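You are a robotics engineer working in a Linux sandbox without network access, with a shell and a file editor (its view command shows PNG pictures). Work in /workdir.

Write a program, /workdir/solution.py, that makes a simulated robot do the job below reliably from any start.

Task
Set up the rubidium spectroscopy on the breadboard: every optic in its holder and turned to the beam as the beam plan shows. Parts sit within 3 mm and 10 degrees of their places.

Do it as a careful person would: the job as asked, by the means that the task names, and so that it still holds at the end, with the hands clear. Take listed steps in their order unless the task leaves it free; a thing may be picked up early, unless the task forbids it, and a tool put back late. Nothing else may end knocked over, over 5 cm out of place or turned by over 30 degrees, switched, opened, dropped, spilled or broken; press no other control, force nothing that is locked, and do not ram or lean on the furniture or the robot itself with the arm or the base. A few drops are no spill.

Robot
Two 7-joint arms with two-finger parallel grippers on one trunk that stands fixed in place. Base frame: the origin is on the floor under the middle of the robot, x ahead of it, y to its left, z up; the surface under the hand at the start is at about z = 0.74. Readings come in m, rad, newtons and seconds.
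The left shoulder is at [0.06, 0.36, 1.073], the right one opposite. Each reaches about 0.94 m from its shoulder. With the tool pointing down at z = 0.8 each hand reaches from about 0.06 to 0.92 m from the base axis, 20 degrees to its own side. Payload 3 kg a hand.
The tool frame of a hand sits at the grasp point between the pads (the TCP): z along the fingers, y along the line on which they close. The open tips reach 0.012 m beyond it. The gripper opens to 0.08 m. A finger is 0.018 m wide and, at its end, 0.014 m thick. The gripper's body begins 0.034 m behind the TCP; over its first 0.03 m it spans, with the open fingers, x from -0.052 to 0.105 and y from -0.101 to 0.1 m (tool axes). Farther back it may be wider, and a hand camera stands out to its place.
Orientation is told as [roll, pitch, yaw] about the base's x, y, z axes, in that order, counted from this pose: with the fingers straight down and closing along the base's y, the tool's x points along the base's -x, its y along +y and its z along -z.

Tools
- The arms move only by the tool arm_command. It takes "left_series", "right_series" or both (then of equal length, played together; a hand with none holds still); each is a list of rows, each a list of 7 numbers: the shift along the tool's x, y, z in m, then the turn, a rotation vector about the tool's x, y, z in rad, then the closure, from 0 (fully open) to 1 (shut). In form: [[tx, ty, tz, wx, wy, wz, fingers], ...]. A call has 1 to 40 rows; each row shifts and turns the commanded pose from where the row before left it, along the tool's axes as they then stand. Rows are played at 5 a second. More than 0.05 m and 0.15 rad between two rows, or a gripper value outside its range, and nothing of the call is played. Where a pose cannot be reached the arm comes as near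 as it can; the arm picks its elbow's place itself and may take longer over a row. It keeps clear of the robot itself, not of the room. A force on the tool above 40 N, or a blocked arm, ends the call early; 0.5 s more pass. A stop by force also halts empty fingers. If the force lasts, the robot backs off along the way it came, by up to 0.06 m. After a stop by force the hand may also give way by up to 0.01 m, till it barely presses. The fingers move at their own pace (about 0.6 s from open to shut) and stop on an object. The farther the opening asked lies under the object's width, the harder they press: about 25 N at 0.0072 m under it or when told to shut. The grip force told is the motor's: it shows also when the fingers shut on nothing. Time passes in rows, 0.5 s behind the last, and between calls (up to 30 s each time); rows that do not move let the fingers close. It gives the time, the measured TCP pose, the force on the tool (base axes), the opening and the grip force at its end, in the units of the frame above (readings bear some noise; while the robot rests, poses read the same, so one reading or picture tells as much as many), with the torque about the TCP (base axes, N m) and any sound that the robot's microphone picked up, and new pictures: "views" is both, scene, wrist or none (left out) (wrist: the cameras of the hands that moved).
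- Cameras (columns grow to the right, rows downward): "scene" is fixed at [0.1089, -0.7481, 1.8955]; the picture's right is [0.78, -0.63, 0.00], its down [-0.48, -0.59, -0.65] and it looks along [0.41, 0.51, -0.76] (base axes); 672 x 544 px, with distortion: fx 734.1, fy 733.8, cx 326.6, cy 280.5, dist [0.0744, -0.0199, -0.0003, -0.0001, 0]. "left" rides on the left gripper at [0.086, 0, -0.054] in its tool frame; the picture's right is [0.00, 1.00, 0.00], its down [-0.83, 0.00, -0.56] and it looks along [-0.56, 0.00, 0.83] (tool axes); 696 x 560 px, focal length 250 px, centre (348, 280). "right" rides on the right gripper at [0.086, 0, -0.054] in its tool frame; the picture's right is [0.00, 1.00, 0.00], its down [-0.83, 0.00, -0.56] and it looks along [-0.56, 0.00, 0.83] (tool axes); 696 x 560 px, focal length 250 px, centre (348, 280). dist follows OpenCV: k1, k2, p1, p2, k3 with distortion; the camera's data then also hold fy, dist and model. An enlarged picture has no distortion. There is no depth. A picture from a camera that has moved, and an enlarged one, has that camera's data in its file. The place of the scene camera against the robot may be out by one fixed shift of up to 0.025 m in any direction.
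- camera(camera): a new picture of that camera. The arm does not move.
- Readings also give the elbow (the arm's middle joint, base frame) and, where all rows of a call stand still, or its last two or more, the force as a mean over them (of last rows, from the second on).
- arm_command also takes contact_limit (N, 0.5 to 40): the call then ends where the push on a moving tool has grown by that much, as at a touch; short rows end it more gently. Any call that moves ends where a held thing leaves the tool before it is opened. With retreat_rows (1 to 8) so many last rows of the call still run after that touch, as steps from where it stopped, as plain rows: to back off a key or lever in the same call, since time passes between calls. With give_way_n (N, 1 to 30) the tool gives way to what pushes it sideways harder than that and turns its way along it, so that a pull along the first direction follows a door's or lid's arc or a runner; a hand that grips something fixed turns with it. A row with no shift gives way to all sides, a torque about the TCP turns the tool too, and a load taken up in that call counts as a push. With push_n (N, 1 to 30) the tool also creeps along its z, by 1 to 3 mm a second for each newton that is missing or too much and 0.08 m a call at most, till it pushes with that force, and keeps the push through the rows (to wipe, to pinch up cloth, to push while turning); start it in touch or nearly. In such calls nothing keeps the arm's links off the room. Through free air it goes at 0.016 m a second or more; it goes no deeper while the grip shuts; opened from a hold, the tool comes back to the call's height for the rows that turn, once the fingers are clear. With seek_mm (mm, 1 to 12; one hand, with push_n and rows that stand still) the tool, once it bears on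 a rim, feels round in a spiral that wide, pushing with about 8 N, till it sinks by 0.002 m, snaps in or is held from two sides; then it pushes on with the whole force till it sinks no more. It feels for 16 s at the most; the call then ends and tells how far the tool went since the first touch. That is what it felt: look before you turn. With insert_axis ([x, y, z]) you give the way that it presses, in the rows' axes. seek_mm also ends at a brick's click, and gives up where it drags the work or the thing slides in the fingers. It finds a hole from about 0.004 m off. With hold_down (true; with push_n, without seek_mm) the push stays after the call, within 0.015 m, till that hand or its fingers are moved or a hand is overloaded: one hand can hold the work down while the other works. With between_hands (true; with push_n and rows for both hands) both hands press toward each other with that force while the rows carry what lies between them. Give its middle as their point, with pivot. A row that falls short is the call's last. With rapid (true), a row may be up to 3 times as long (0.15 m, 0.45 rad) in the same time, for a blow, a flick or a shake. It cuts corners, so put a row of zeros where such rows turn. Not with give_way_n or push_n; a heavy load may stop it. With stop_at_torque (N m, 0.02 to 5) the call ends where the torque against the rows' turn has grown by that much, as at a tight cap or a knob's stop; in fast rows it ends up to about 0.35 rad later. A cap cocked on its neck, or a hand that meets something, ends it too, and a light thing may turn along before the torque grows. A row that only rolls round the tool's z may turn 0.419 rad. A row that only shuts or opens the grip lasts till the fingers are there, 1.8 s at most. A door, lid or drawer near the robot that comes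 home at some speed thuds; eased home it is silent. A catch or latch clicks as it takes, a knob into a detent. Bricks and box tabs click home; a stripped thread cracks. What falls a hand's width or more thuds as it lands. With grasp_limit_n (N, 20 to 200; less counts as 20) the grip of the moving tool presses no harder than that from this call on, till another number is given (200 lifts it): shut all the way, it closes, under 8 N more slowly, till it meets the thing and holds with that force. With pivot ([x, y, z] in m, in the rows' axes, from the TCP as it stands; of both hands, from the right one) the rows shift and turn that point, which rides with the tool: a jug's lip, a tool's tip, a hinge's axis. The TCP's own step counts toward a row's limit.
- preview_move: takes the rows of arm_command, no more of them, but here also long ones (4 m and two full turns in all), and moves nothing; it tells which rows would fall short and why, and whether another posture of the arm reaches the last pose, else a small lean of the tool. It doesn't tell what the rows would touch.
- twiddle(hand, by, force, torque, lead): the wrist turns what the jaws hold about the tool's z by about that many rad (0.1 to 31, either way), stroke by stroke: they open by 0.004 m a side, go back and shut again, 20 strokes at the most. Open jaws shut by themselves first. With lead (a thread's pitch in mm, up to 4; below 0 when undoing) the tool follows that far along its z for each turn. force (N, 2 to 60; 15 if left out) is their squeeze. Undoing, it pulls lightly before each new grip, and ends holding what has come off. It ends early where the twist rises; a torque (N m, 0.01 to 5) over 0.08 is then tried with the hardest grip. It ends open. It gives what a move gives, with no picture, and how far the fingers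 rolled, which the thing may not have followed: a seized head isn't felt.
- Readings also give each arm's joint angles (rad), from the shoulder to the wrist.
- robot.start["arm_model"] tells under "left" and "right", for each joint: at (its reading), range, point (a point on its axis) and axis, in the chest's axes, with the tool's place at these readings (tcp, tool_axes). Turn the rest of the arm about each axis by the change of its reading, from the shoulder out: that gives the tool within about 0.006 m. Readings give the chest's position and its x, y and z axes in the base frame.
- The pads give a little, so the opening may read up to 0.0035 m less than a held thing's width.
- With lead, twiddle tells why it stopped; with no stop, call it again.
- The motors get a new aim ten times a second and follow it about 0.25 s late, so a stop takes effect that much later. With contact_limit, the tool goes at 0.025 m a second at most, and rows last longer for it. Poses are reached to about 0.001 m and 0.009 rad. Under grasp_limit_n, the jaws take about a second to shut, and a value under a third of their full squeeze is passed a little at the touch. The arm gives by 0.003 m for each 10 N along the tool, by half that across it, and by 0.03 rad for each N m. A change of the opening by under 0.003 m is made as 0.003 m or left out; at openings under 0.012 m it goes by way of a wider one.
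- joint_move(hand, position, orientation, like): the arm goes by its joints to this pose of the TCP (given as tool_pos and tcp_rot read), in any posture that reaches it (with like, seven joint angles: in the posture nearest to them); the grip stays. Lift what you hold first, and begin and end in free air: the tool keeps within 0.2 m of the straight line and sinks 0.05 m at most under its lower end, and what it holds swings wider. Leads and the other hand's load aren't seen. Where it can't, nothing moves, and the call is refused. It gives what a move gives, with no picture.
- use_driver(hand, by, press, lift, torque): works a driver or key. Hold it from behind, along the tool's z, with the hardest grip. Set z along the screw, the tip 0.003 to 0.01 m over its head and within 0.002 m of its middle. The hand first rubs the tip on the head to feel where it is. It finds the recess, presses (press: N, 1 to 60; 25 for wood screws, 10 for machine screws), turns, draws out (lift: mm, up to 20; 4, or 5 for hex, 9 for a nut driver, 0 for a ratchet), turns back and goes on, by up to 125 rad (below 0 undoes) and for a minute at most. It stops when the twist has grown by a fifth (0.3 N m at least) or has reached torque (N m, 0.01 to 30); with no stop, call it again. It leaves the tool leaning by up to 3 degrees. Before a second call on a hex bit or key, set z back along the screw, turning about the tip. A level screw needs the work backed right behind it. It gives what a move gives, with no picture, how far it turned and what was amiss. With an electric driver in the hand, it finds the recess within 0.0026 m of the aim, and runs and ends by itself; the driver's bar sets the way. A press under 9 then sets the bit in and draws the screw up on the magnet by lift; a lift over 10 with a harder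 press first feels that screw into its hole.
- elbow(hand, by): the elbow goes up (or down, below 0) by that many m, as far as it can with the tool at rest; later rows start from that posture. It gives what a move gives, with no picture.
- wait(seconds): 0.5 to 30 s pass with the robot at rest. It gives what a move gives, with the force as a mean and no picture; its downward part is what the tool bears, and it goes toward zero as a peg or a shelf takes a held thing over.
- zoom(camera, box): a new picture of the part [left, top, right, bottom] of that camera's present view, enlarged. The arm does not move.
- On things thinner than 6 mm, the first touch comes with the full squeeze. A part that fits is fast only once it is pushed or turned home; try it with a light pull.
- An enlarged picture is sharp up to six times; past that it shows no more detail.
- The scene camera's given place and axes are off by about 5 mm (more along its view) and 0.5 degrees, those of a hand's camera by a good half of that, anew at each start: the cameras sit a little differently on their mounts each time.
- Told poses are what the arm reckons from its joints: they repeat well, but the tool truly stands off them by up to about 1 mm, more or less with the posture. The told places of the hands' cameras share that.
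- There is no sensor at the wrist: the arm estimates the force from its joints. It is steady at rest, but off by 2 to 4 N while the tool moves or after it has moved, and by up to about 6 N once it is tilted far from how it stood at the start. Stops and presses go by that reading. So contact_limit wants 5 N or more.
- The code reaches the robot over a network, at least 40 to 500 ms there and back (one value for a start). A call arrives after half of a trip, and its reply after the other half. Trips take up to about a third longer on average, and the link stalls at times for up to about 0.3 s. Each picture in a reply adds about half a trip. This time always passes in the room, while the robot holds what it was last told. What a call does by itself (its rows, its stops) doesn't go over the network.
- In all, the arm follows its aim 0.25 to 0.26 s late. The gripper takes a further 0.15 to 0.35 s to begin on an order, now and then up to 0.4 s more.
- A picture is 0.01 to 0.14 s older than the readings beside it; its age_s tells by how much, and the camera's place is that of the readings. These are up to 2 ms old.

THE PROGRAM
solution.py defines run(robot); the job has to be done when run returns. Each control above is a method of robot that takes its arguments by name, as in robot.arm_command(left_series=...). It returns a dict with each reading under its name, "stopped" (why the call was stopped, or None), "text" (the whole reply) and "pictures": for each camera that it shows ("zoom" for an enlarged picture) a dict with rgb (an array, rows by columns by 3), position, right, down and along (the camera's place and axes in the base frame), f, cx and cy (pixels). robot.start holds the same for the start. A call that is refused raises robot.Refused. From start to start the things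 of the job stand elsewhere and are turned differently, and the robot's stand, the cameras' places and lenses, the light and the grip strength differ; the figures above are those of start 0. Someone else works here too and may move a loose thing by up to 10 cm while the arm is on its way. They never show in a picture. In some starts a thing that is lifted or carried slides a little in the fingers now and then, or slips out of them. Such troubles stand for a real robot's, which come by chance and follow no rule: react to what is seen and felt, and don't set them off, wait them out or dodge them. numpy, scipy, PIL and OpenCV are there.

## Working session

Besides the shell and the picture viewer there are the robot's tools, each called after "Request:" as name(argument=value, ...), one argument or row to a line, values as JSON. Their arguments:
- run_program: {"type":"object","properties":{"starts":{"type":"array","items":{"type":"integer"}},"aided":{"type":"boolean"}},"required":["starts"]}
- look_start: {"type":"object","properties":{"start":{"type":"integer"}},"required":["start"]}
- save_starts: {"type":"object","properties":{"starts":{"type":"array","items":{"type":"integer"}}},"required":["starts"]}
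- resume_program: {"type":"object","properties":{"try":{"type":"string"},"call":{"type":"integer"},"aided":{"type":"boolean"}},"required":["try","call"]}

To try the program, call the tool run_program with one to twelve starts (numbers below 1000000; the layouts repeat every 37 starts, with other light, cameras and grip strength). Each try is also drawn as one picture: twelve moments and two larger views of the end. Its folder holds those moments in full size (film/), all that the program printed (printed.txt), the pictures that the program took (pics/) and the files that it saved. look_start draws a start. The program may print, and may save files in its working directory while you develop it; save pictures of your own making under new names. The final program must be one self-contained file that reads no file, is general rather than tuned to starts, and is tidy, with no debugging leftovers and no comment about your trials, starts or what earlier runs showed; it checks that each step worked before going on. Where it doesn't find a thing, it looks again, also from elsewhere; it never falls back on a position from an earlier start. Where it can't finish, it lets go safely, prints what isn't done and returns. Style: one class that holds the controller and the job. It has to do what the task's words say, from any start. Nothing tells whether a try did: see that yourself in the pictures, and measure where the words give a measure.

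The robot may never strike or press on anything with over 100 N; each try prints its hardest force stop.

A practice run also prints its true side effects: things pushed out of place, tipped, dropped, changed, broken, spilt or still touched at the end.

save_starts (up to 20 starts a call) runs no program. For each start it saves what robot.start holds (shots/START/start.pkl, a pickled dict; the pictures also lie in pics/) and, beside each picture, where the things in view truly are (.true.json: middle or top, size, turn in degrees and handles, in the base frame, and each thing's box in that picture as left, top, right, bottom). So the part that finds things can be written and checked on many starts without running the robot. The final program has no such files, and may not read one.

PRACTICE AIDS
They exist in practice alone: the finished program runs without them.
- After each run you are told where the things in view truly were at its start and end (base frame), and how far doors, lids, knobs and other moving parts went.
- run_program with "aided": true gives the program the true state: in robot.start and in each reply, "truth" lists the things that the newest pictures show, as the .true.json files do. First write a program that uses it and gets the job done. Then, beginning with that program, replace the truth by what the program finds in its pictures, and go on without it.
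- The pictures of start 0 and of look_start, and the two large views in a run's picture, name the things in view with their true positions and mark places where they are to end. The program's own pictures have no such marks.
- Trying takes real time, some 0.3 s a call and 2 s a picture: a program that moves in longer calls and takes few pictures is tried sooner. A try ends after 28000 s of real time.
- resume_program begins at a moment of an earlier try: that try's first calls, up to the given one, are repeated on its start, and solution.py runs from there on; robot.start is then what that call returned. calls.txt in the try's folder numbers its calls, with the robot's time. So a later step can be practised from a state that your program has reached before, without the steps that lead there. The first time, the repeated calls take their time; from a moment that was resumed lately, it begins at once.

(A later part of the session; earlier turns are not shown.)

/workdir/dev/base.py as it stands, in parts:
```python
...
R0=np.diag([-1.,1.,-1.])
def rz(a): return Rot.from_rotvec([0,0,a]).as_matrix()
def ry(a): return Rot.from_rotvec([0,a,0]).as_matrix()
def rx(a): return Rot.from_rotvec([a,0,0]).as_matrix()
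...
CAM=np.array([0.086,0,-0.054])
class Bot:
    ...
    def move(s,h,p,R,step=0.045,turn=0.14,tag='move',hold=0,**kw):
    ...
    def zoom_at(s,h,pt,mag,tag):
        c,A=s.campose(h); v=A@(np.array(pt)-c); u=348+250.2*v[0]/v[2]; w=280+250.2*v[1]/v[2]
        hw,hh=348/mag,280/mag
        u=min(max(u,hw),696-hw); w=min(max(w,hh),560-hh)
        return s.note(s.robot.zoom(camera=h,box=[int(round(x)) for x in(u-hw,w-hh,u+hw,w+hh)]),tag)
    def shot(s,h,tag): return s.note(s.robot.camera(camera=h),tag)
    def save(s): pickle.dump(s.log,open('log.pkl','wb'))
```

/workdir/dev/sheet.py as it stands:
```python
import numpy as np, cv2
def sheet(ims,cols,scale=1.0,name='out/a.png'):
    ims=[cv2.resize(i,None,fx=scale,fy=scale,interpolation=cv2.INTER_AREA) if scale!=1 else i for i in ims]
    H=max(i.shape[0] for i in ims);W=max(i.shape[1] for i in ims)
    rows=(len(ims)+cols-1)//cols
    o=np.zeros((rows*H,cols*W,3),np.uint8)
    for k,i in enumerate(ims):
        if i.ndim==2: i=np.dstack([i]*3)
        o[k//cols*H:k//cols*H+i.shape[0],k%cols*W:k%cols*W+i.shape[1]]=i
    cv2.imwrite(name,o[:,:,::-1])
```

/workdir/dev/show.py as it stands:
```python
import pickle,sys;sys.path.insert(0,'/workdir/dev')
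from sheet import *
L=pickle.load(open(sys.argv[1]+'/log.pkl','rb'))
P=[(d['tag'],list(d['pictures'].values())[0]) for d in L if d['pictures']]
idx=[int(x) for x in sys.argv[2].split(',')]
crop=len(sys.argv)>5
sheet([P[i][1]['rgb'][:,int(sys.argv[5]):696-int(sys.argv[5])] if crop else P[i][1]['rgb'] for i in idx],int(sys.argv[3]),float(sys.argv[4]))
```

View /workdir/out/b.png

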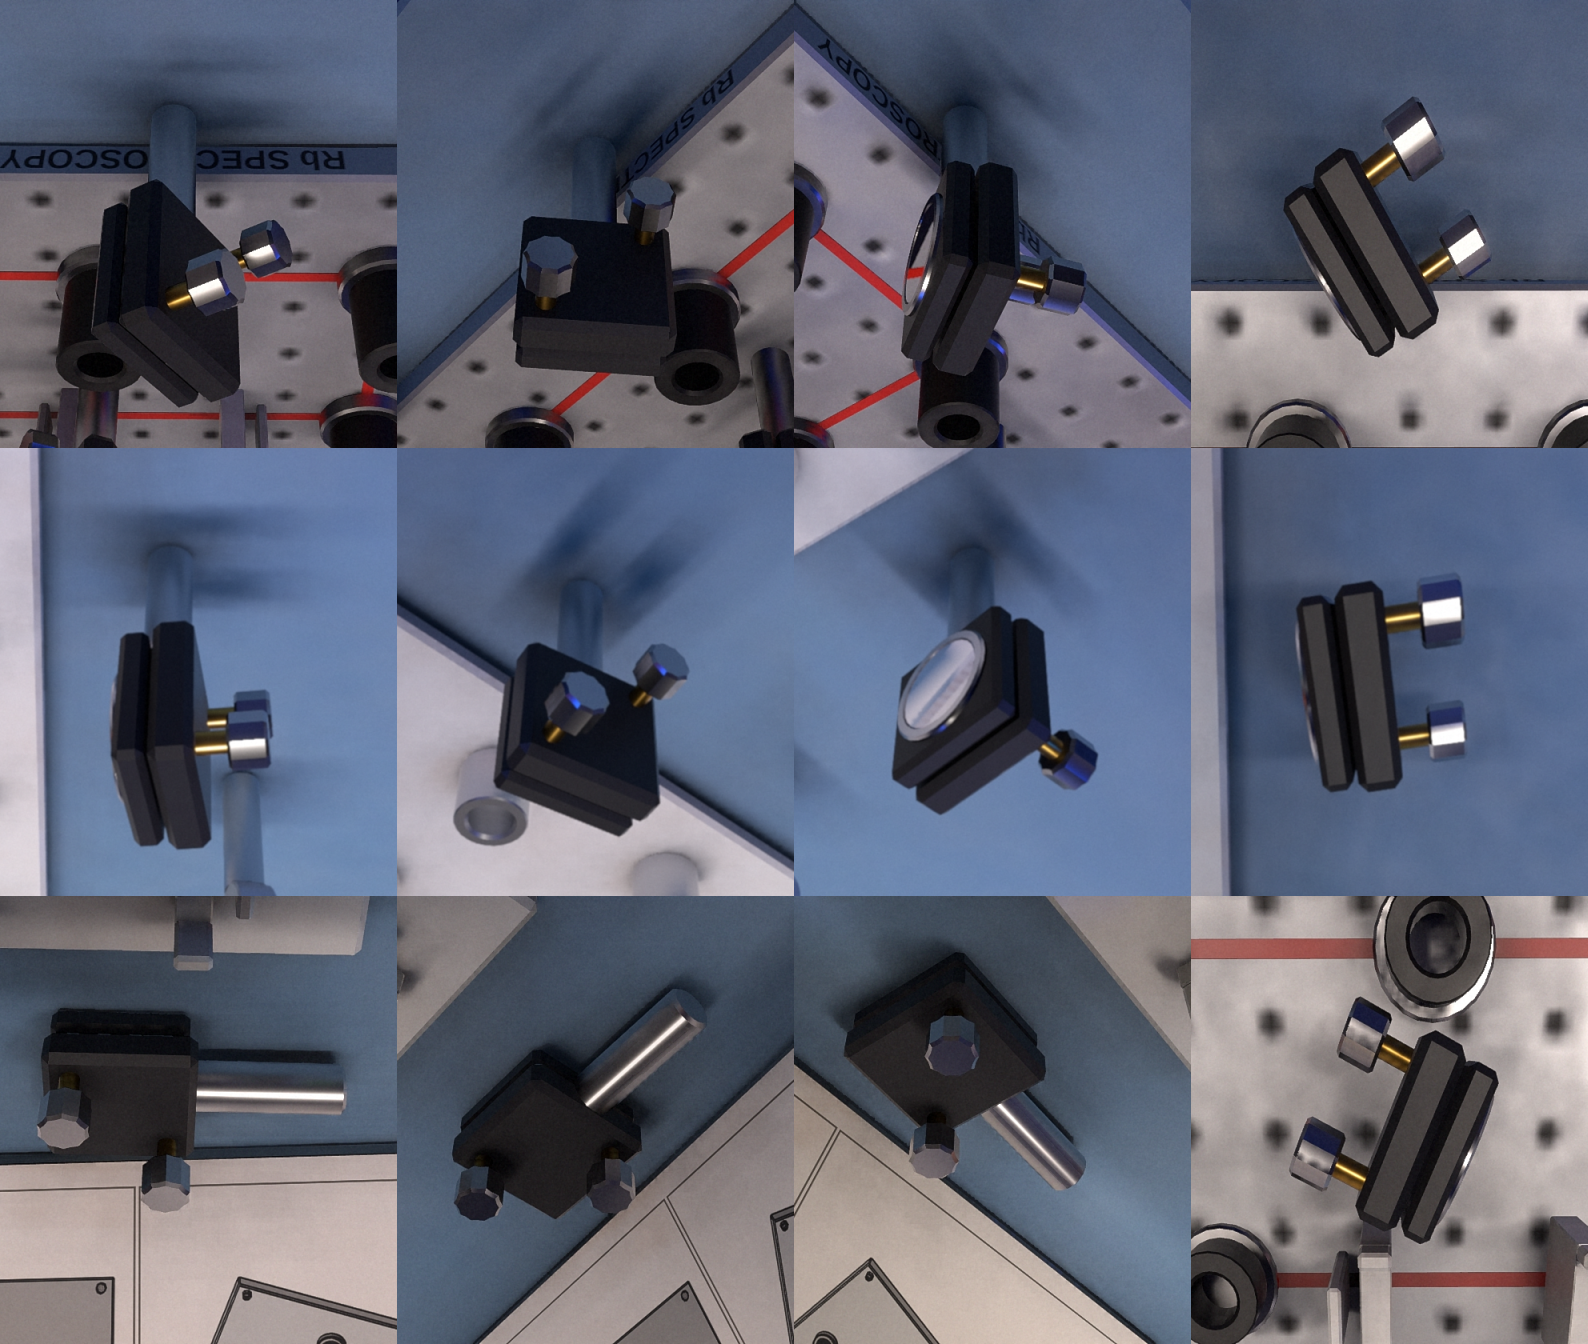

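View /workdir/out/a.png

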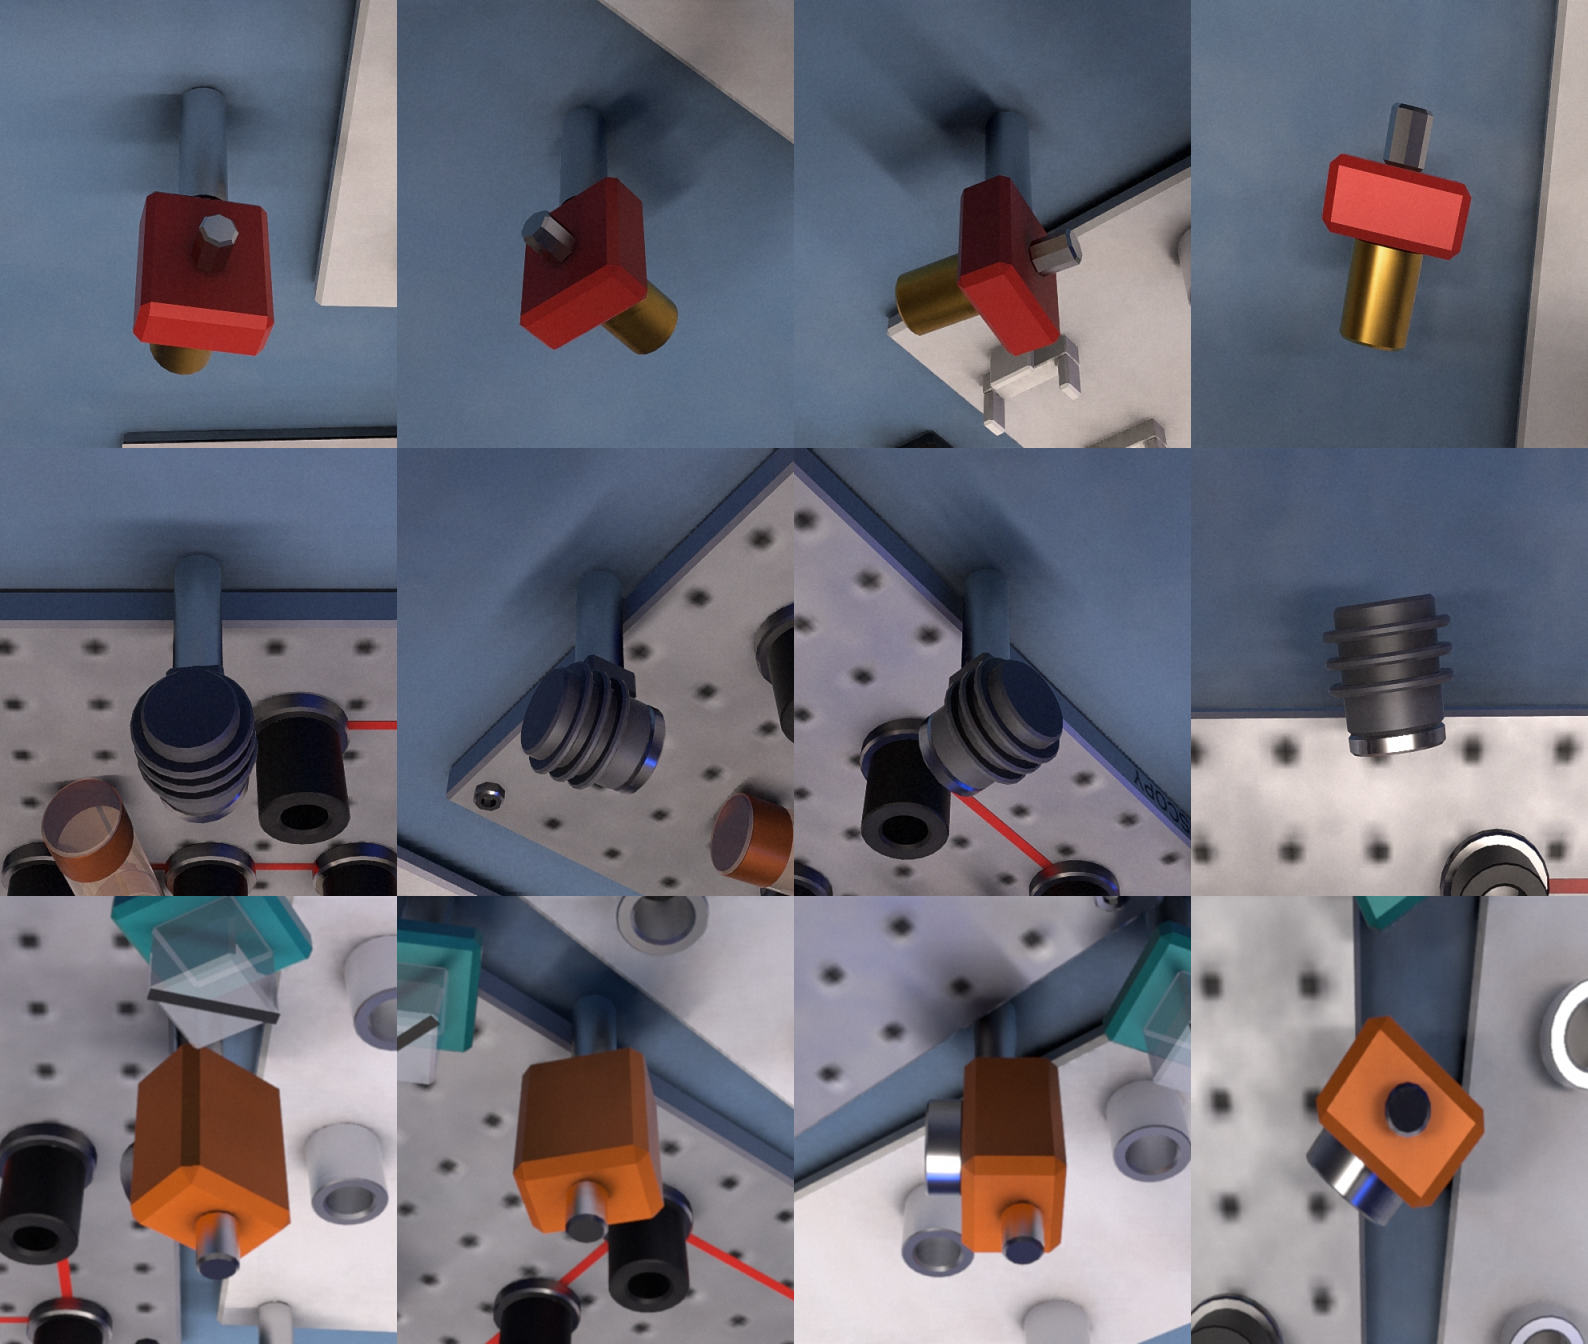

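```bash
cd /workdir; python3 dev/show.py runs/004_start0 51,52,53,54,59,60,61,62,63,64,65,66 4 0.8 100; cp out/a.png out/b.png;  python3 dev/show.py runs/004_start0 6,7,8,9,14,15,16,17,43,44,45,46 4 0.8 100;
```

```text
(no output)
```

View /workdir/out/b.png

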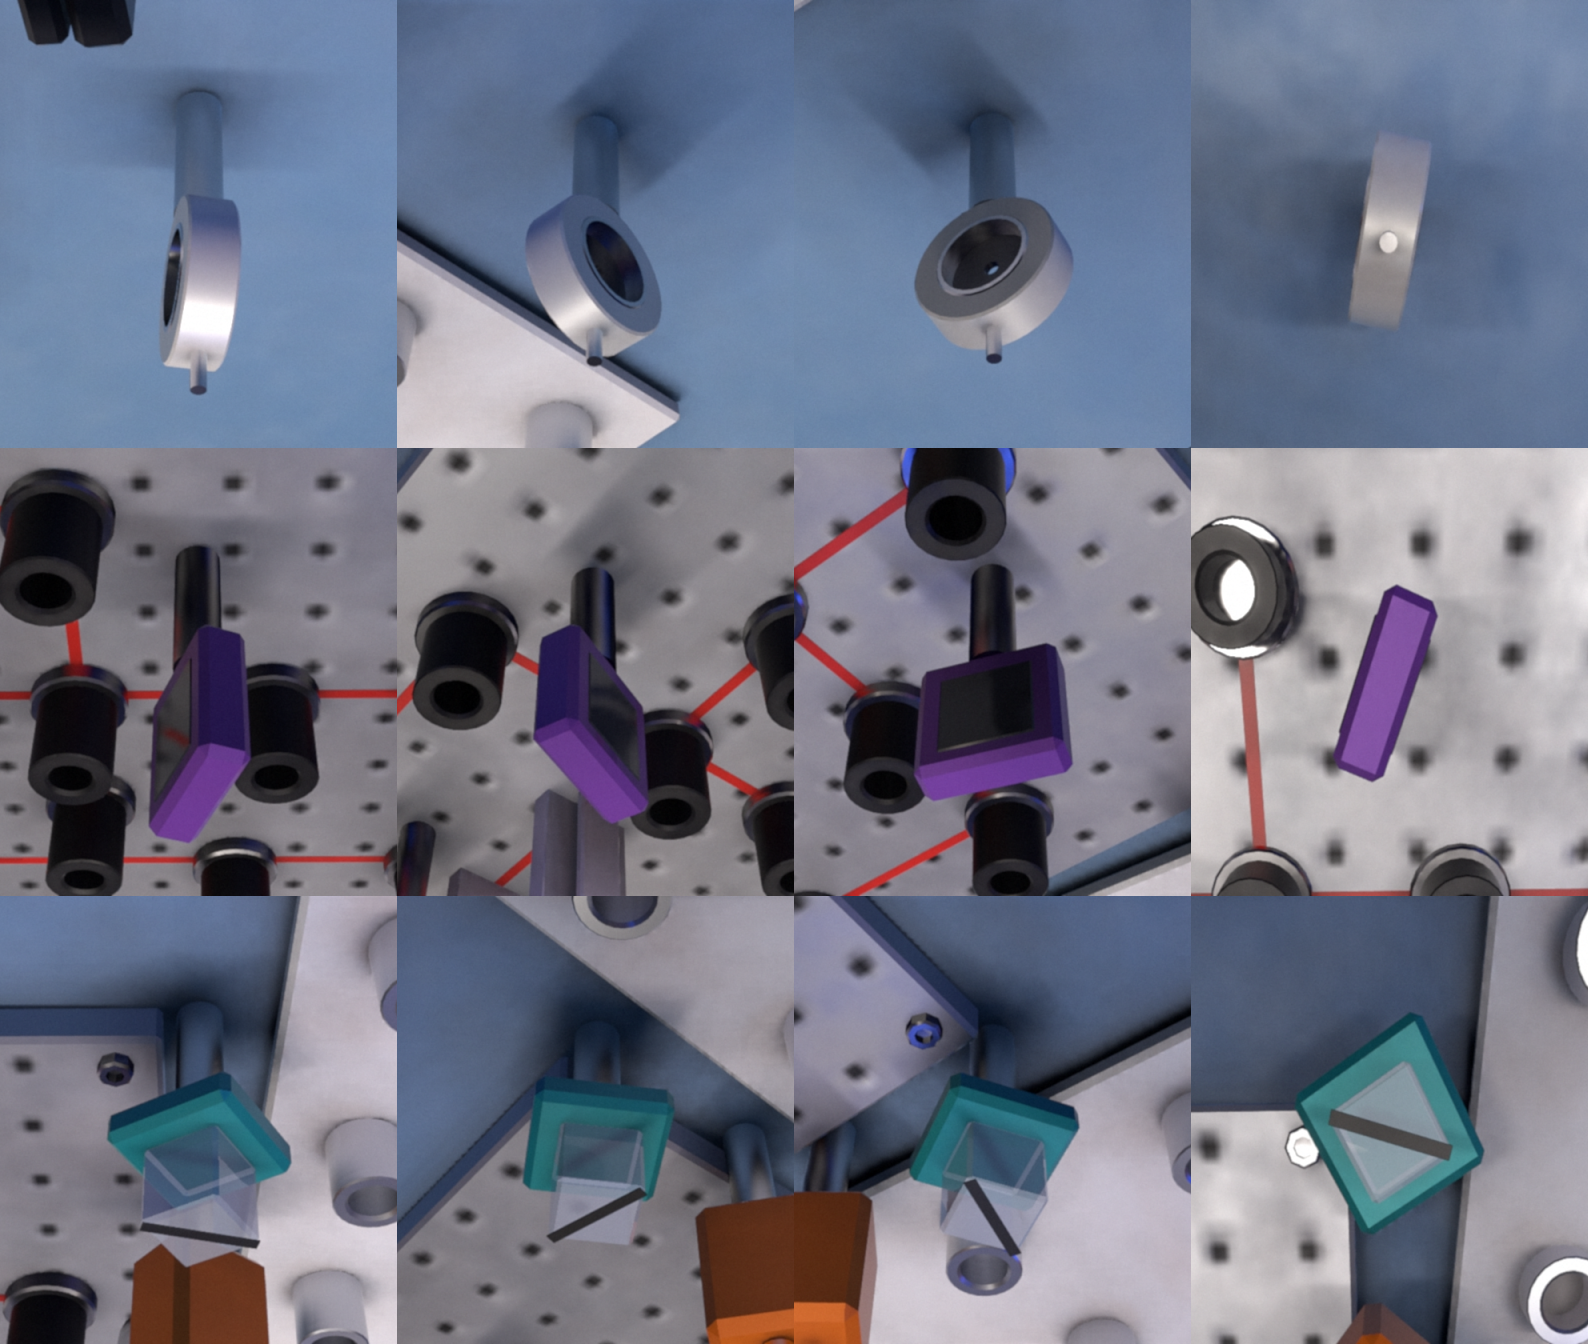

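View /workdir/out/a.png

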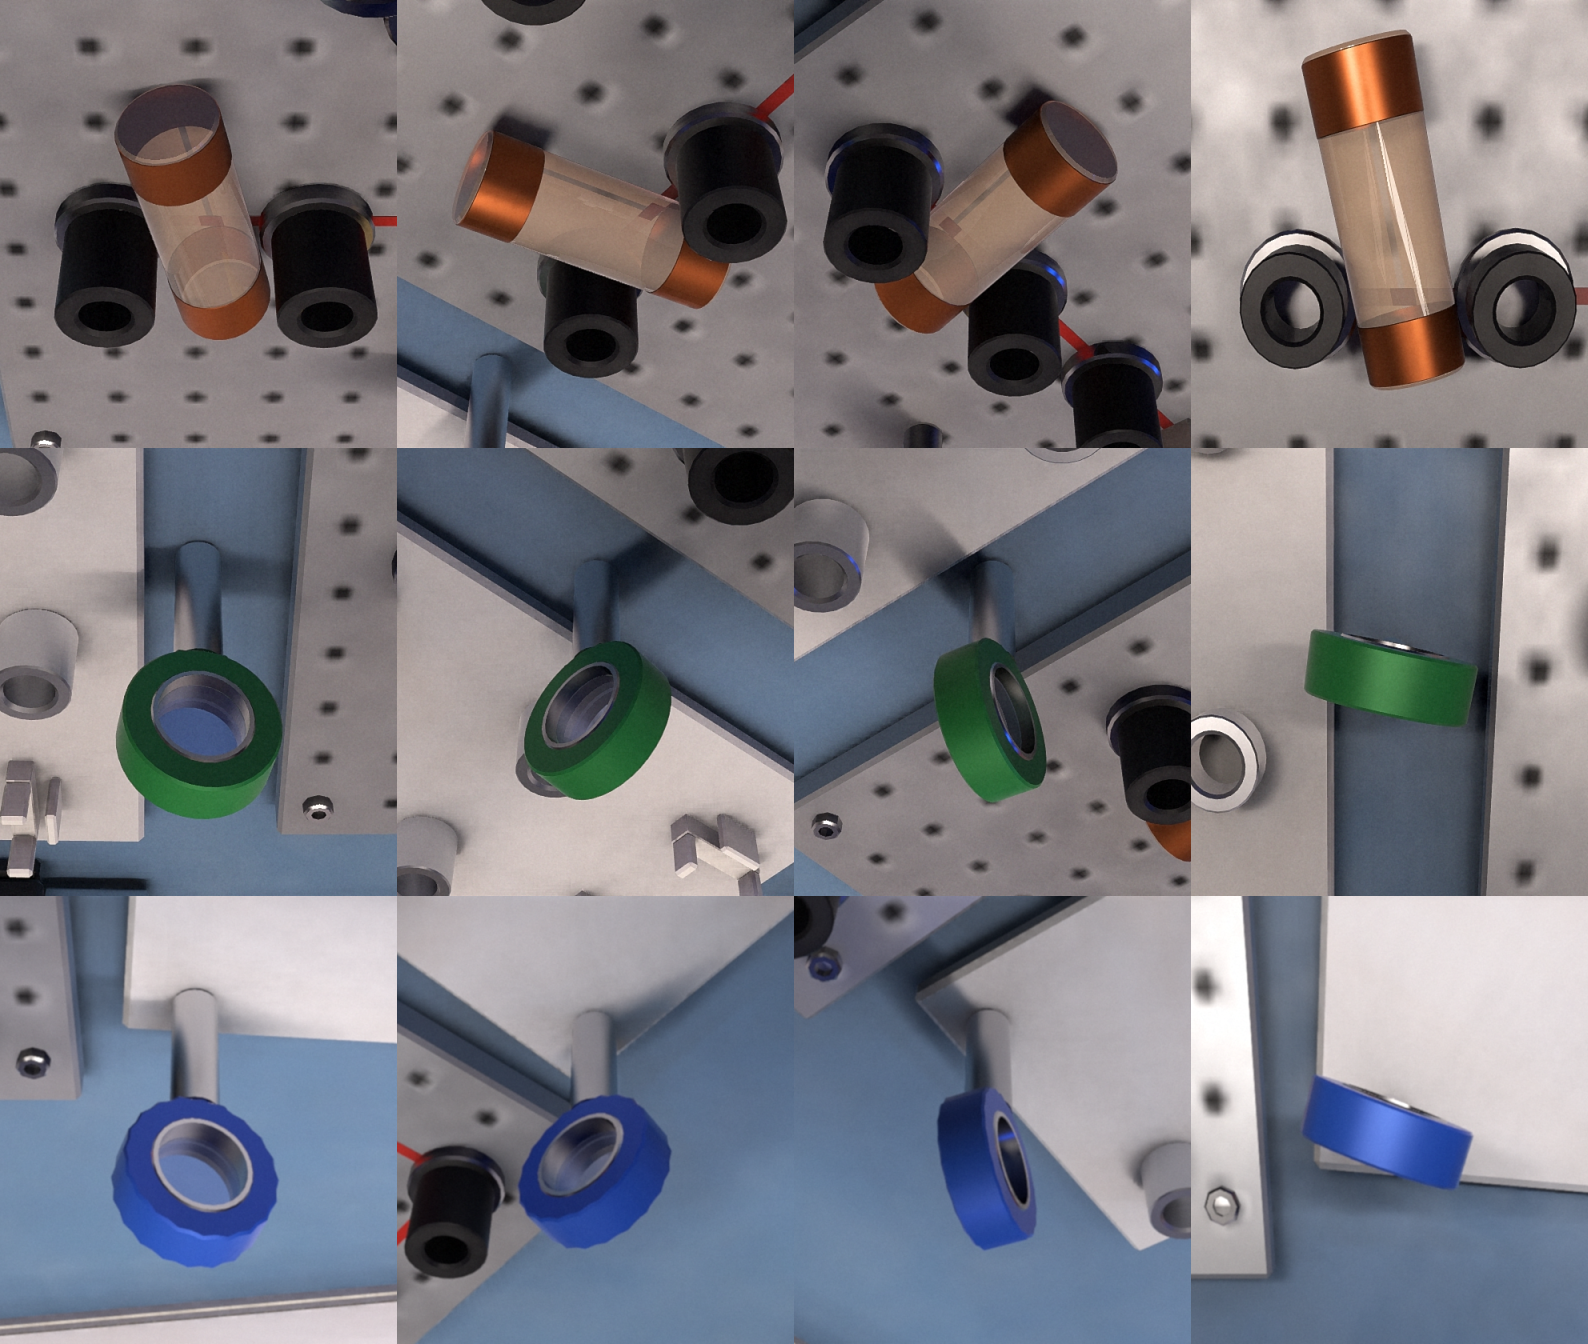

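```bash
cd /workdir
cat > dev/m1.py <<'EOF'
import pickle,sys,numpy as np,cv2
L=pickle.load(open('runs/004_start0/log.pkl','rb'))
P=[(d['tag'],list(d['pictures'].values())[0]) for d in L if d['pictures']]
def proj(p,X):
    v=(X-p['position'])@np.array([p['right'],p['down'],p['along']]).T
    return v[...,:2]/v[...,2:]*p['f']+[p['cx'],p['cy']]
def rect(p,z,x0,x1,y0,y1,res):
    xs=np.arange(x1,x0,-res);ys=np.arange(y1,y0,-res)
    X=np.stack([*np.meshgrid(xs,ys,indexing='ij'),np.full((len(xs),len(ys)),z)],-1)
    uv=proj(p,X).astype(np.float32)-0.5
    return cv2.remap(p['rgb'],uv[...,0],uv[...,1],cv2.INTER_CUBIC)
if __name__=='__main__':
    a=rect(P[1][1],0.753,0.49,0.77,-0.29,0.21,0.0004);b=rect(P[5][1],0.753,0.49,0.77,-0.29,0.21,0.0004)
    a[:,600:]=b[:,600:]
    cv2.imwrite('out/a.png',a[:,:,::-1])
EOF
python3 dev/m1.py
```

```text
(no output)
```

View /workdir/out/a.png

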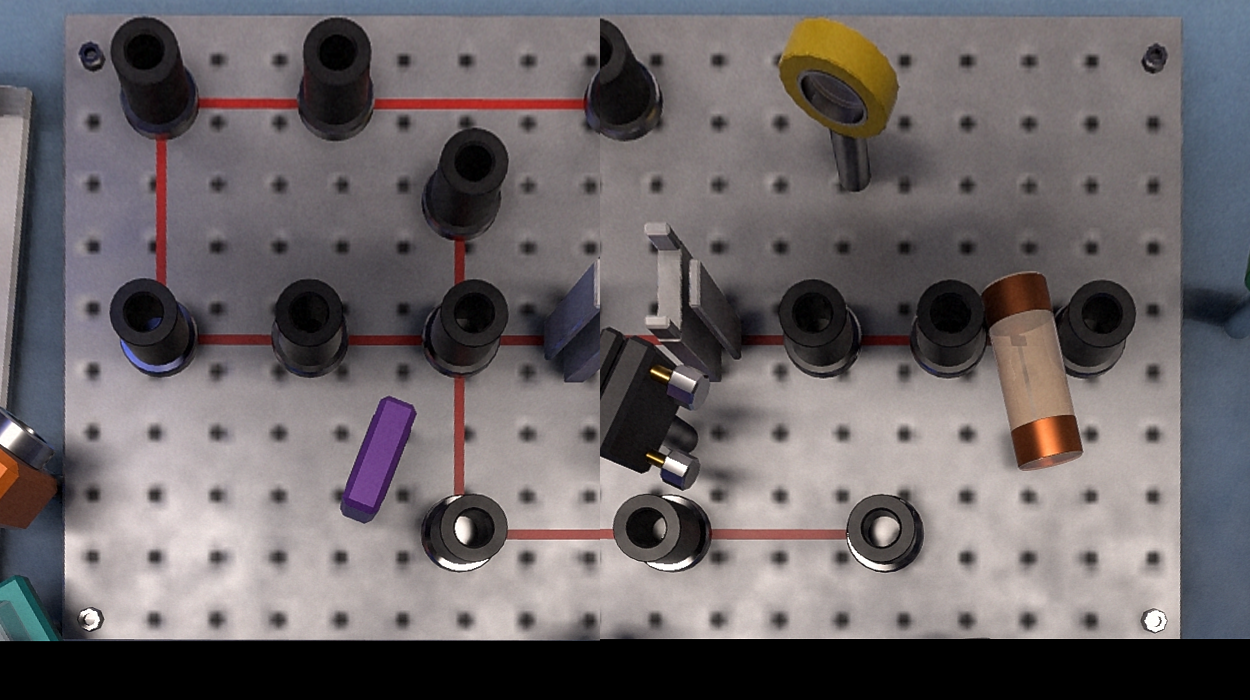

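```bash
cd /workdir; cat dev/base.py > solution.py; cat >> solution.py <<'EOF'
def run(robot):
    b=Bot(robot); T=robot.start['truth']
    try:
        b.move('right',[0.45,-0.45,1.2],R0)
        Rl=rx(-np.pi/2)@R0
        P=np.array([0.5,0.0,1.0])
        b.move('left',P+[0,0.1,0.05],Rl); b.move('left',P,Rl)
        def look(pt,mag,tag): b.zoom_at('right',pt,mag,tag)
        Rr=rz(np.pi/2)@ry(-0.3)@R0
        cam=P+[0,-0.06,0.42]
        Rr=rz(np.pi/2)@ry(0.2)@R0
        b.move('right',[0.5,-0.3,1.35],Rr)
        b.move('right',np.array([0.5,0.0,1.42])-Rr@CAM,Rr)
        look(P+[0,0.08,0],3,'hand'); look(P+[0,0.015,0],6,'finger')
        Rl2=Rl@rz(np.pi/2)
        b.move('left',P,Rl2)
        look(P+[0,0.08,0],3,'hand'); look(P+[0,0.015,0],6,'finger')
        b.grip['left']=0.75; b.move('left',P,Rl2,hold=4)
        look(P+[0,0.015,0],6,'finger'); b.shot('left','own')
        b.grip['left']=0
        b.move('right',[0.5,-0.35,1.35],Rr); b.move('right',[0.45,-0.45,1.1],R0)
        b.move('left',[0.5,0.3,1.1],R0)
        # semantics
        for k in range(3):
            r=robot.arm_command(left_series=[[0,0,0,0,0,0,0]],views='none'); print(r['left_tool_pos'],r['left_tcp_rot'],r['left_contact_force'])
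        print(r['text'])
        r=robot.preview_move(left_series=[[-0.2,0,0.2,0,0,0,0],[-0.1,-0.2,0,0,0,0,0],[-0.1,0,0,0,0,0,0]]); print({k:v for k,v in r.items()})
        r=robot.preview_move(left_series=[[-0.1,0,0.2,0,0,0,0],[0,0,0,0,0,1.5,0]]); print(r['text'])
        r=robot.preview_move(left_series=[[-0.1,0,0.2,0,0,0,0],[0,0,0,0,0,-2.6,0]]); print(r['text'])
        b.move('left',[0.4,0.55,1.1],R0)
        # cradle
        c=np.array([0.634,-0.045,0.79])
        for yaw,el,d in((0,0.05,0.25),(0,1.0,0.26),(0.9,1.0,0.26),(1.57,1.0,0.26),(2.3,0.9,0.26),(-1.0,1.0,0.26)):
            R=rz(yaw)@R0
            cam=c+d*np.array([-np.sin(el)*np.cos(yaw),-np.sin(el)*np.sin(yaw),np.cos(el)])
            b.move('right',cam-R@CAM+[0,0,0.02],R); b.zoom_at('right',c,5,'cradle')
        b.move('right',[0.6,-0.2,1.15],R0);b.move('right',[0.6,-0.2,1.15],ry(-0.6)@R0); b.shot('right','cards')
        b.move('right',[0.75,-0.55,1.1],rz(0.9)@ry(-0.6)@R0); b.shot('right','cards')
    finally:
        b.save()
EOF
```

```text
(no output)
```

Request:
run_program(
  starts=[0],
  aided=true,
)

```text
start 0: the program ran to its end; ended at 54 s after 40 calls; force stops 0; side effects: none; picture: runs/005_start0/film.png
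truly, at the start (base frame, m): rubidium vapour cell middle [0.618, -0.202, 0.765], turned -168.0 degrees; blue waveplate middle [0.727, 0.22, 0.789], turned -108.0 degrees; mirror mount middle [0.592, -0.071, 0.791], turned 155.0 degrees; orange photodiode middle [0.577, 0.192, 0.785], turned 51.0 degrees; white iris middle [0.653, 0.404, 0.778], turned -11.0 degrees; mirror mount middle [0.546, 0.39, 0.778], turned 7.0 degrees; purple filter holder middle [0.576, 0.063, 0.79], turned -21.0 degrees; splitter cube middle [0.517, 0.195, 0.773], turned 30.0 degrees; green lens holder middle [0.646, -0.292, 0.778], turned -101.0 degrees; mirror mount middle [0.498, -0.033, 0.778], turned 33.0 degrees; red beam collimator middle [0.696, -0.479, 0.776], turned 78.0 degrees; yellow waveplate middle [0.701, -0.132, 0.791], turned -111.0 degrees; mirror mount middle [0.82, -0.348, 0.757], turned -2.0 degrees; beam dump middle [0.503, -0.174, 0.774], turned 97.0 degrees; post stand middle [0.599, 0.276, 0.755], turned -95.0 degrees; post stand middle [0.628, -0.372, 0.755], turned -92.0 degrees
truly, at the end (base frame, m): rubidium vapour cell middle [0.618, -0.202, 0.765], turned -168.0 degrees; blue waveplate middle [0.727, 0.22, 0.789], turned -108.0 degrees; mirror mount middle [0.592, -0.071, 0.791], turned 155.0 degrees; orange photodiode middle [0.577, 0.192, 0.785], turned 51.0 degrees; white iris middle [0.653, 0.404, 0.778], turned -11.0 degrees; mirror mount middle [0.546, 0.39, 0.778], turned 7.0 degrees; purple filter holder middle [0.576, 0.063, 0.79], turned -21.0 degrees; splitter cube middle [0.517, 0.195, 0.773], turned 30.0 degrees; green lens holder middle [0.646, -0.292, 0.778], turned -101.0 degrees; mirror mount middle [0.498, -0.033, 0.778], turned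 33.0 degrees; red beam collimator middle [0.696, -0.479, 0.776], turned 78.0 degrees; yellow waveplate middle [0.701, -0.132, 0.791], turned -111.0 degrees; mirror mount middle [0.82, -0.348, 0.757], turned -2.0 degrees; beam dump middle [0.503, -0.174, 0.774], turned 97.0 degrees; post stand middle [0.599, 0.276, 0.755], turned -95.0 degrees; post stand middle [0.628, -0.372, 0.755], turned -92.0 degrees
': -21.0, 'tilt': 0, 'foot_top_z': [0.753, 0.827]}, {'name': 'splitter cube', 'centre': [0.517, 0.195, 0.773], 'size': [0.034, 0.034, 0.067], 'yaw': 30.0, 'tilt': 0, 'foot_top_z': [0.74, 0.807]}, {'name': 'green lens holder', 'centre': [0.646, -0.292, 0.778], 'size': [0.038, 0.013, 0.076], 'yaw': -101.0, 'tilt': 0, 'foot_top_z': [0.74, 0.816]}, {'name': 'mirror mount', 'centre': [0.498, -0.033, 0.778], 'size': [0.038, 0.034, 0.076], 'yaw': 33.0, 'tilt': 0, 'foot_top_z': [0.74, 0.816]}, {'name': 'red beam collimator', 'centre': [0.696, -0.479, 0.776], 'size': [0.03, 0.046, 0.072], 'yaw': 78.0, 'tilt': 0, 'foot_top_z': [0.74, 0.812]}, {'name': 'yellow waveplate', 'centre': [0.701, -0.132, 0.791], 'size': [0.038, 0.013, 0.076], 'yaw': -111.0, 'tilt': 0, 'foot_top_z': [0.753, 0.829]}, {'name': 'mirror mount', 'centre': [0.82, -0.348, 0.757], 'size': [0.038, 0.034, 0.076], 'yaw': -2.0, 'tilt': 90, 'foot_top_z': [0.74, 0.774]}, {'name': 'beam dump', 'centre': [0.503, -0.174, 0.774], 'size': [0.022, 0.028, 0.068], 'yaw': 97.0, 'tilt': 0, 'foot_top_z': [0.74, 0.808]}, {'name': 'post stand', 'centre': [0.599, 0.276, 0.755], 'size': [0.132, 0.29, 0.031], 'yaw': -95.0, 'tilt': 0, 'foot_top_z': [0.74, 0.771]}, {'name': 'post stand', 'centre': [0.628, -0.372, 0.755], 'size': [0.132, 0.29, 0.031], 'yaw': -92.0, 'tilt': 0, 'foot_top_z': [0.74, 0.771]}], 'pictures': {}}
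every row is in reach
every row is in reach
move left [0.4  0.55 1.1 ] err mm [-1.1  0.9 -0.2] rad 0.0042 F [-0.8, -0.3, -0.1] gap 0.0801 t 32.6
move right [ 0.7075 -0.045   1.0057] err mm [-0.4 -0.5 -1.1] rad 0.0054 F [0.6, -0.1, -0.2] gap 0.0801 t 35.6
move right [ 0.5012 -0.045   0.8965] err mm [ 0.3 -1.6 -0.1] rad 0.0041 F [-0.5, -0.4, 1.2] gap 0.0801 t 37.7
move right [ 0.5515 -0.149   0.8965] err mm [ 0.2 -1.5  0.5] rad 0.0066 F [0.7, -0.1, 0.9] gap 0.0801 t 39.9
move right [ 0.6339 -0.1778  0.8965] err mm [ 1.4 -1.4  0.3] rad 0.0063 F [0.4, -1.1, -0.7] gap 0.0801 t 41.9
move right [ 0.7124 -0.1327  0.9176] err mm [ 1.1 -1.7 -0.7] rad 0.0094 F [0.1, -2.0, 0.2] gap 0.0801 t 43.9
move right [0.5623 0.0667 0.8965] err mm [ 15.4 -21.9   1.2] rad 0.309 F [0.1, 0.5, 1.3] gap 0.0801 t 49.6
move right [ 0.6  -0.2   1.15] err mm [ -21.4  244.1 -252.2] rad 1.309 F [0.1, 1.5, 0.6] gap 0.0801 t 51.4
move right [ 0.6  -0.2   1.15] err mm [ -21.5  244.1 -252.2] rad 1.4206 F [0.1, 1.4, 0.7] gap 0.0801 t 52.2
move right [ 0.75 -0.55  1.1 ] err mm [-171.5  594.1 -202.2] rad 2.2534 F [0.2, 1.3, 0.6] gap 0.0801 t 53.3
```

```bash
cd /workdir; python3 -c "
import re
t=open('runs/005_start0/printed.txt').read()
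t=re.sub(r\"'truth': \[.*?\}\], \",'',t)
print(t[:4200])
import pickle
L=pickle.load(open('runs/005_start0/log.pkl','rb'))
for d in L[-9:]:
    if 'right_joint angles' in d: print(d['right_joint angles'],d['right_elbow'],[l for l in d['text'].split('\n') if not re.match(r'(left_|right_|chest|clock)',l)])
"; python3 dev/show.py runs/005_start0 0,1,2,3,4,5 3 0.8
```

```text
move right [ 0.45 -0.45  1.2 ] err mm [-1.  -0.4  0.8] rad 0.0035 F [0.2, 0.6, -0.3] gap 0.0801 t 1.6
move left [0.5  0.1  1.05] err mm [-0.2  0.1  0.2] rad 0.0048 F [-0.8, 2.7, -2.4] gap 0.0801 t 4.7
move left [0.5 0.  1. ] err mm [-0.7  0.6  0.2] rad 0.0036 F [-2.3, 2.9, -2.6] gap 0.0801 t 5.9
move right [ 0.5  -0.3   1.35] err mm [ 0.1 -0.2 -0.5] rad 0.0031 F [0.1, -0.8, -0.2] gap 0.0801 t 9.0
move right [0.5    0.0736 1.35  ] err mm [ -0.1 -46.5  -1.4] rad 0.0031 F [0.5, -0.6, -0.7] gap 0.0801 t 11.5
move left [0.5 0.  1. ] err mm [ 0.   0.2 -0.1] rad 0.0018 F [-1.8, 0.0, -3.6] gap 0.0801 t 14.9
move left [0.5 0.  1. ] err mm [-0.1  0.2 -0.1] rad 0.0025 F [-1.9, 0.1, -3.4] gap 0.0204 t 17.8
move right [ 0.5  -0.35  1.35] err mm [ 0.7 -0.9  0.6] rad 0.0058 F [-0.7, 0.5, -0.6] gap 0.0801 t 20.9
move right [ 0.45 -0.45  1.1 ] err mm [ 0.4 -0.5  0.2] rad 0.0066 F [1.0, 1.2, 0.0] gap 0.0801 t 24.0
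move left [0.5 0.3 1.1] err mm [-0.1  0.9  0.1] rad 0.0041 F [1.2, 0.2, -1.0] gap 0.0801 t 27.8
[0.5001, 0.3001, 1.1003] [-0.003, -0.003, 0.0] [1.1, 0.5, -0.8]
[0.5001, 0.3001, 1.1003] [-0.003, -0.003, 0.0] [1.4, 0.5, -1.0]
[0.5001, 0.3001, 1.1003] [-0.003, -0.003, 0.0] [1.2, 0.5, -1.0]
clock: 30.3
left_tool_pos: [0.5001, 0.3001, 1.1003]
left_tcp_rot: [-0.003, -0.003, 0.0]
left_contact_force: [1.2, 0.5, -1.0]
left_mean force: [1.2, 0.44, -0.94]
left_torque: [-0.02, 0.16, 0.01]
left_finger_gap: 0.0801
left_grip_force: 0.1
left_joint angles: [-0.161, -0.351, 0.271, 2.353, 0.105, 1.126, 0.049]
left_elbow: [0.03, 0.333, 1.397]
right_tool_pos: [0.4504, -0.4509, 1.1003]
right_tcp_rot: [-0.003, -0.005, 0.004]
right_contact_force: [2.5, 0.7, -0.9]
right_mean force: [2.46, 0.71, -0.93]
right_torque: [-0.07, 0.21, -0.18]
right_finger_gap: 0.0801
right_grip_force: 0.0
right_joint angles: [-0.115, -0.478, -0.101, 2.475, -0.054, 1.138, -0.185]
right_elbow: [-0.0132, -0.3601, 1.3911]
left joints allow a turn about the tool's z of: [3.84, -2.793]
chest position: [0.0, 0.0, 1.073]
chest axes: [[1.0, 0.0, 0.0], [0.0, 1.0, 0.0], [0.0, 0.0, 1.0]]
{'stopped': None, 'text': 'left hand would fall short: row 3 (row 3: the arm is stretched; short by 0.076 m and 0.0 rad; no clear posture reaches the last pose from here)', 'left hand would fall short': 'row 3 (row 3: the arm is stretched; short by 0.076 m and 0.0 rad; no clear posture reaches the last pose from here)', 'pictures': {}}
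every row is in reach
every row is in reach
move left [0.4  0.55 1.1 ] err mm [-1.1  0.9 -0.2] rad 0.0042 F [-0.8, -0.3, -0.1] gap 0.0801 t 32.6
move right [ 0.7075 -0.045   1.0057] err mm [-0.4 -0.5 -1.1] rad 0.0054 F [0.6, -0.1, -0.2] gap 0.0801 t 35.6
move right [ 0.5012 -0.045   0.8965] err mm [ 0.3 -1.6 -0.1] rad 0.0041 F [-0.5, -0.4, 1.2] gap 0.0801 t 37.7
move right [ 0.5515 -0.149   0.8965] err mm [ 0.2 -1.5  0.5] rad 0.0066 F [0.7, -0.1, 0.9] gap 0.0801 t 39.9
move right [ 0.6339 -0.1778  0.8965] err mm [ 1.4 -1.4  0.3] rad 0.0063 F [0.4, -1.1, -0.7] gap 0.0801 t 41.9
move right [ 0.7124 -0.1327  0.9176] err mm [ 1.1 -1.7 -0.7] rad 0.0094 F [0.1, -2.0, 0.2] gap 0.0801 t 43.9
move right [0.5623 0.0667 0.8965] err mm [ 15.4 -21.9   1.2] rad 0.309 F [0.1, 0.5, 1.3] gap 0.0801 t 49.6
move right [ 0.6  -0.2   1.15] err mm [ -21.4  244.1 -252.2] rad 1.309 F [0.1, 1.5, 0.6] gap 0.0801 t 51.4
move right [ 0.6  -0.2   1.15] err mm [ -21.5  244.1 -252.2] rad 1.4206 F [0.1, 1.4, 0.7] gap 0.0801 t 52.2
move right [ 0.75 -0.55  1.1 ] err mm [-171.5  594.1 -202.2] rad 2.2534 F [0.2, 1.3, 0.6] gap 0.0801 t 53.3

[-0.054, 0.66, 0.471, 1.595, -0.342, 0.976, -1.777] [0.3128, -0.3359, 1.2781] ["right joints allow a turn about the tool's z of: [4.363, -2.094]"]
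[-0.356, 1.548, 1.621, 1.684, -1.545, 1.62, -3.646] [0.3852, -0.393, 1.0839] ['right hand out of reach, approached as far as the arm can: row 20 (row 20: joint 7 at its end (1 is at the shoulder); short by 0.004 m and 0.052 rad)', "right joints allow a turn about the tool's z of: [5.76, 0.0]"]
[-0.356, 1.548, 1.621, 1.682, -1.545, 1.62, -3.648] [0.3852, -0.393, 1.0839] ['right hand out of reach, approached as far as the arm can: row 1 (row 1: joint 7 at its end (1 is at the shoulder); short by 0.035 m and 0.14 rad)', "right joints allow a turn about the tool's z of: [5.76, 0.0]"]
[-0.356, 1.548, 1.621, 1.682, -1.545, 1.62, -3.648] [0.3852, -0.393, 1.0839] ['right hand out of reach, approached as far as the arm can: row 1 (row 1: joint 7 at its end (1 is at the shoulder); short by 0.032 m and 0.122 rad)', "right joints allow a turn about the tool's z of: [5.76, 0.0]"]
[-0.356, 1.548, 1.621, 1.682, -1.545, 1.62, -3.648] [0.3852, -0.393, 1.0839] ['right hand out of reach, approached as far as the arm can: row 1 (row 1: joint 7 at its end (1 is at the shoulder); short by 0.038 m and 0.14 rad)', "right joints allow a turn about the tool's z of: [5.76, 0.0]"]
```

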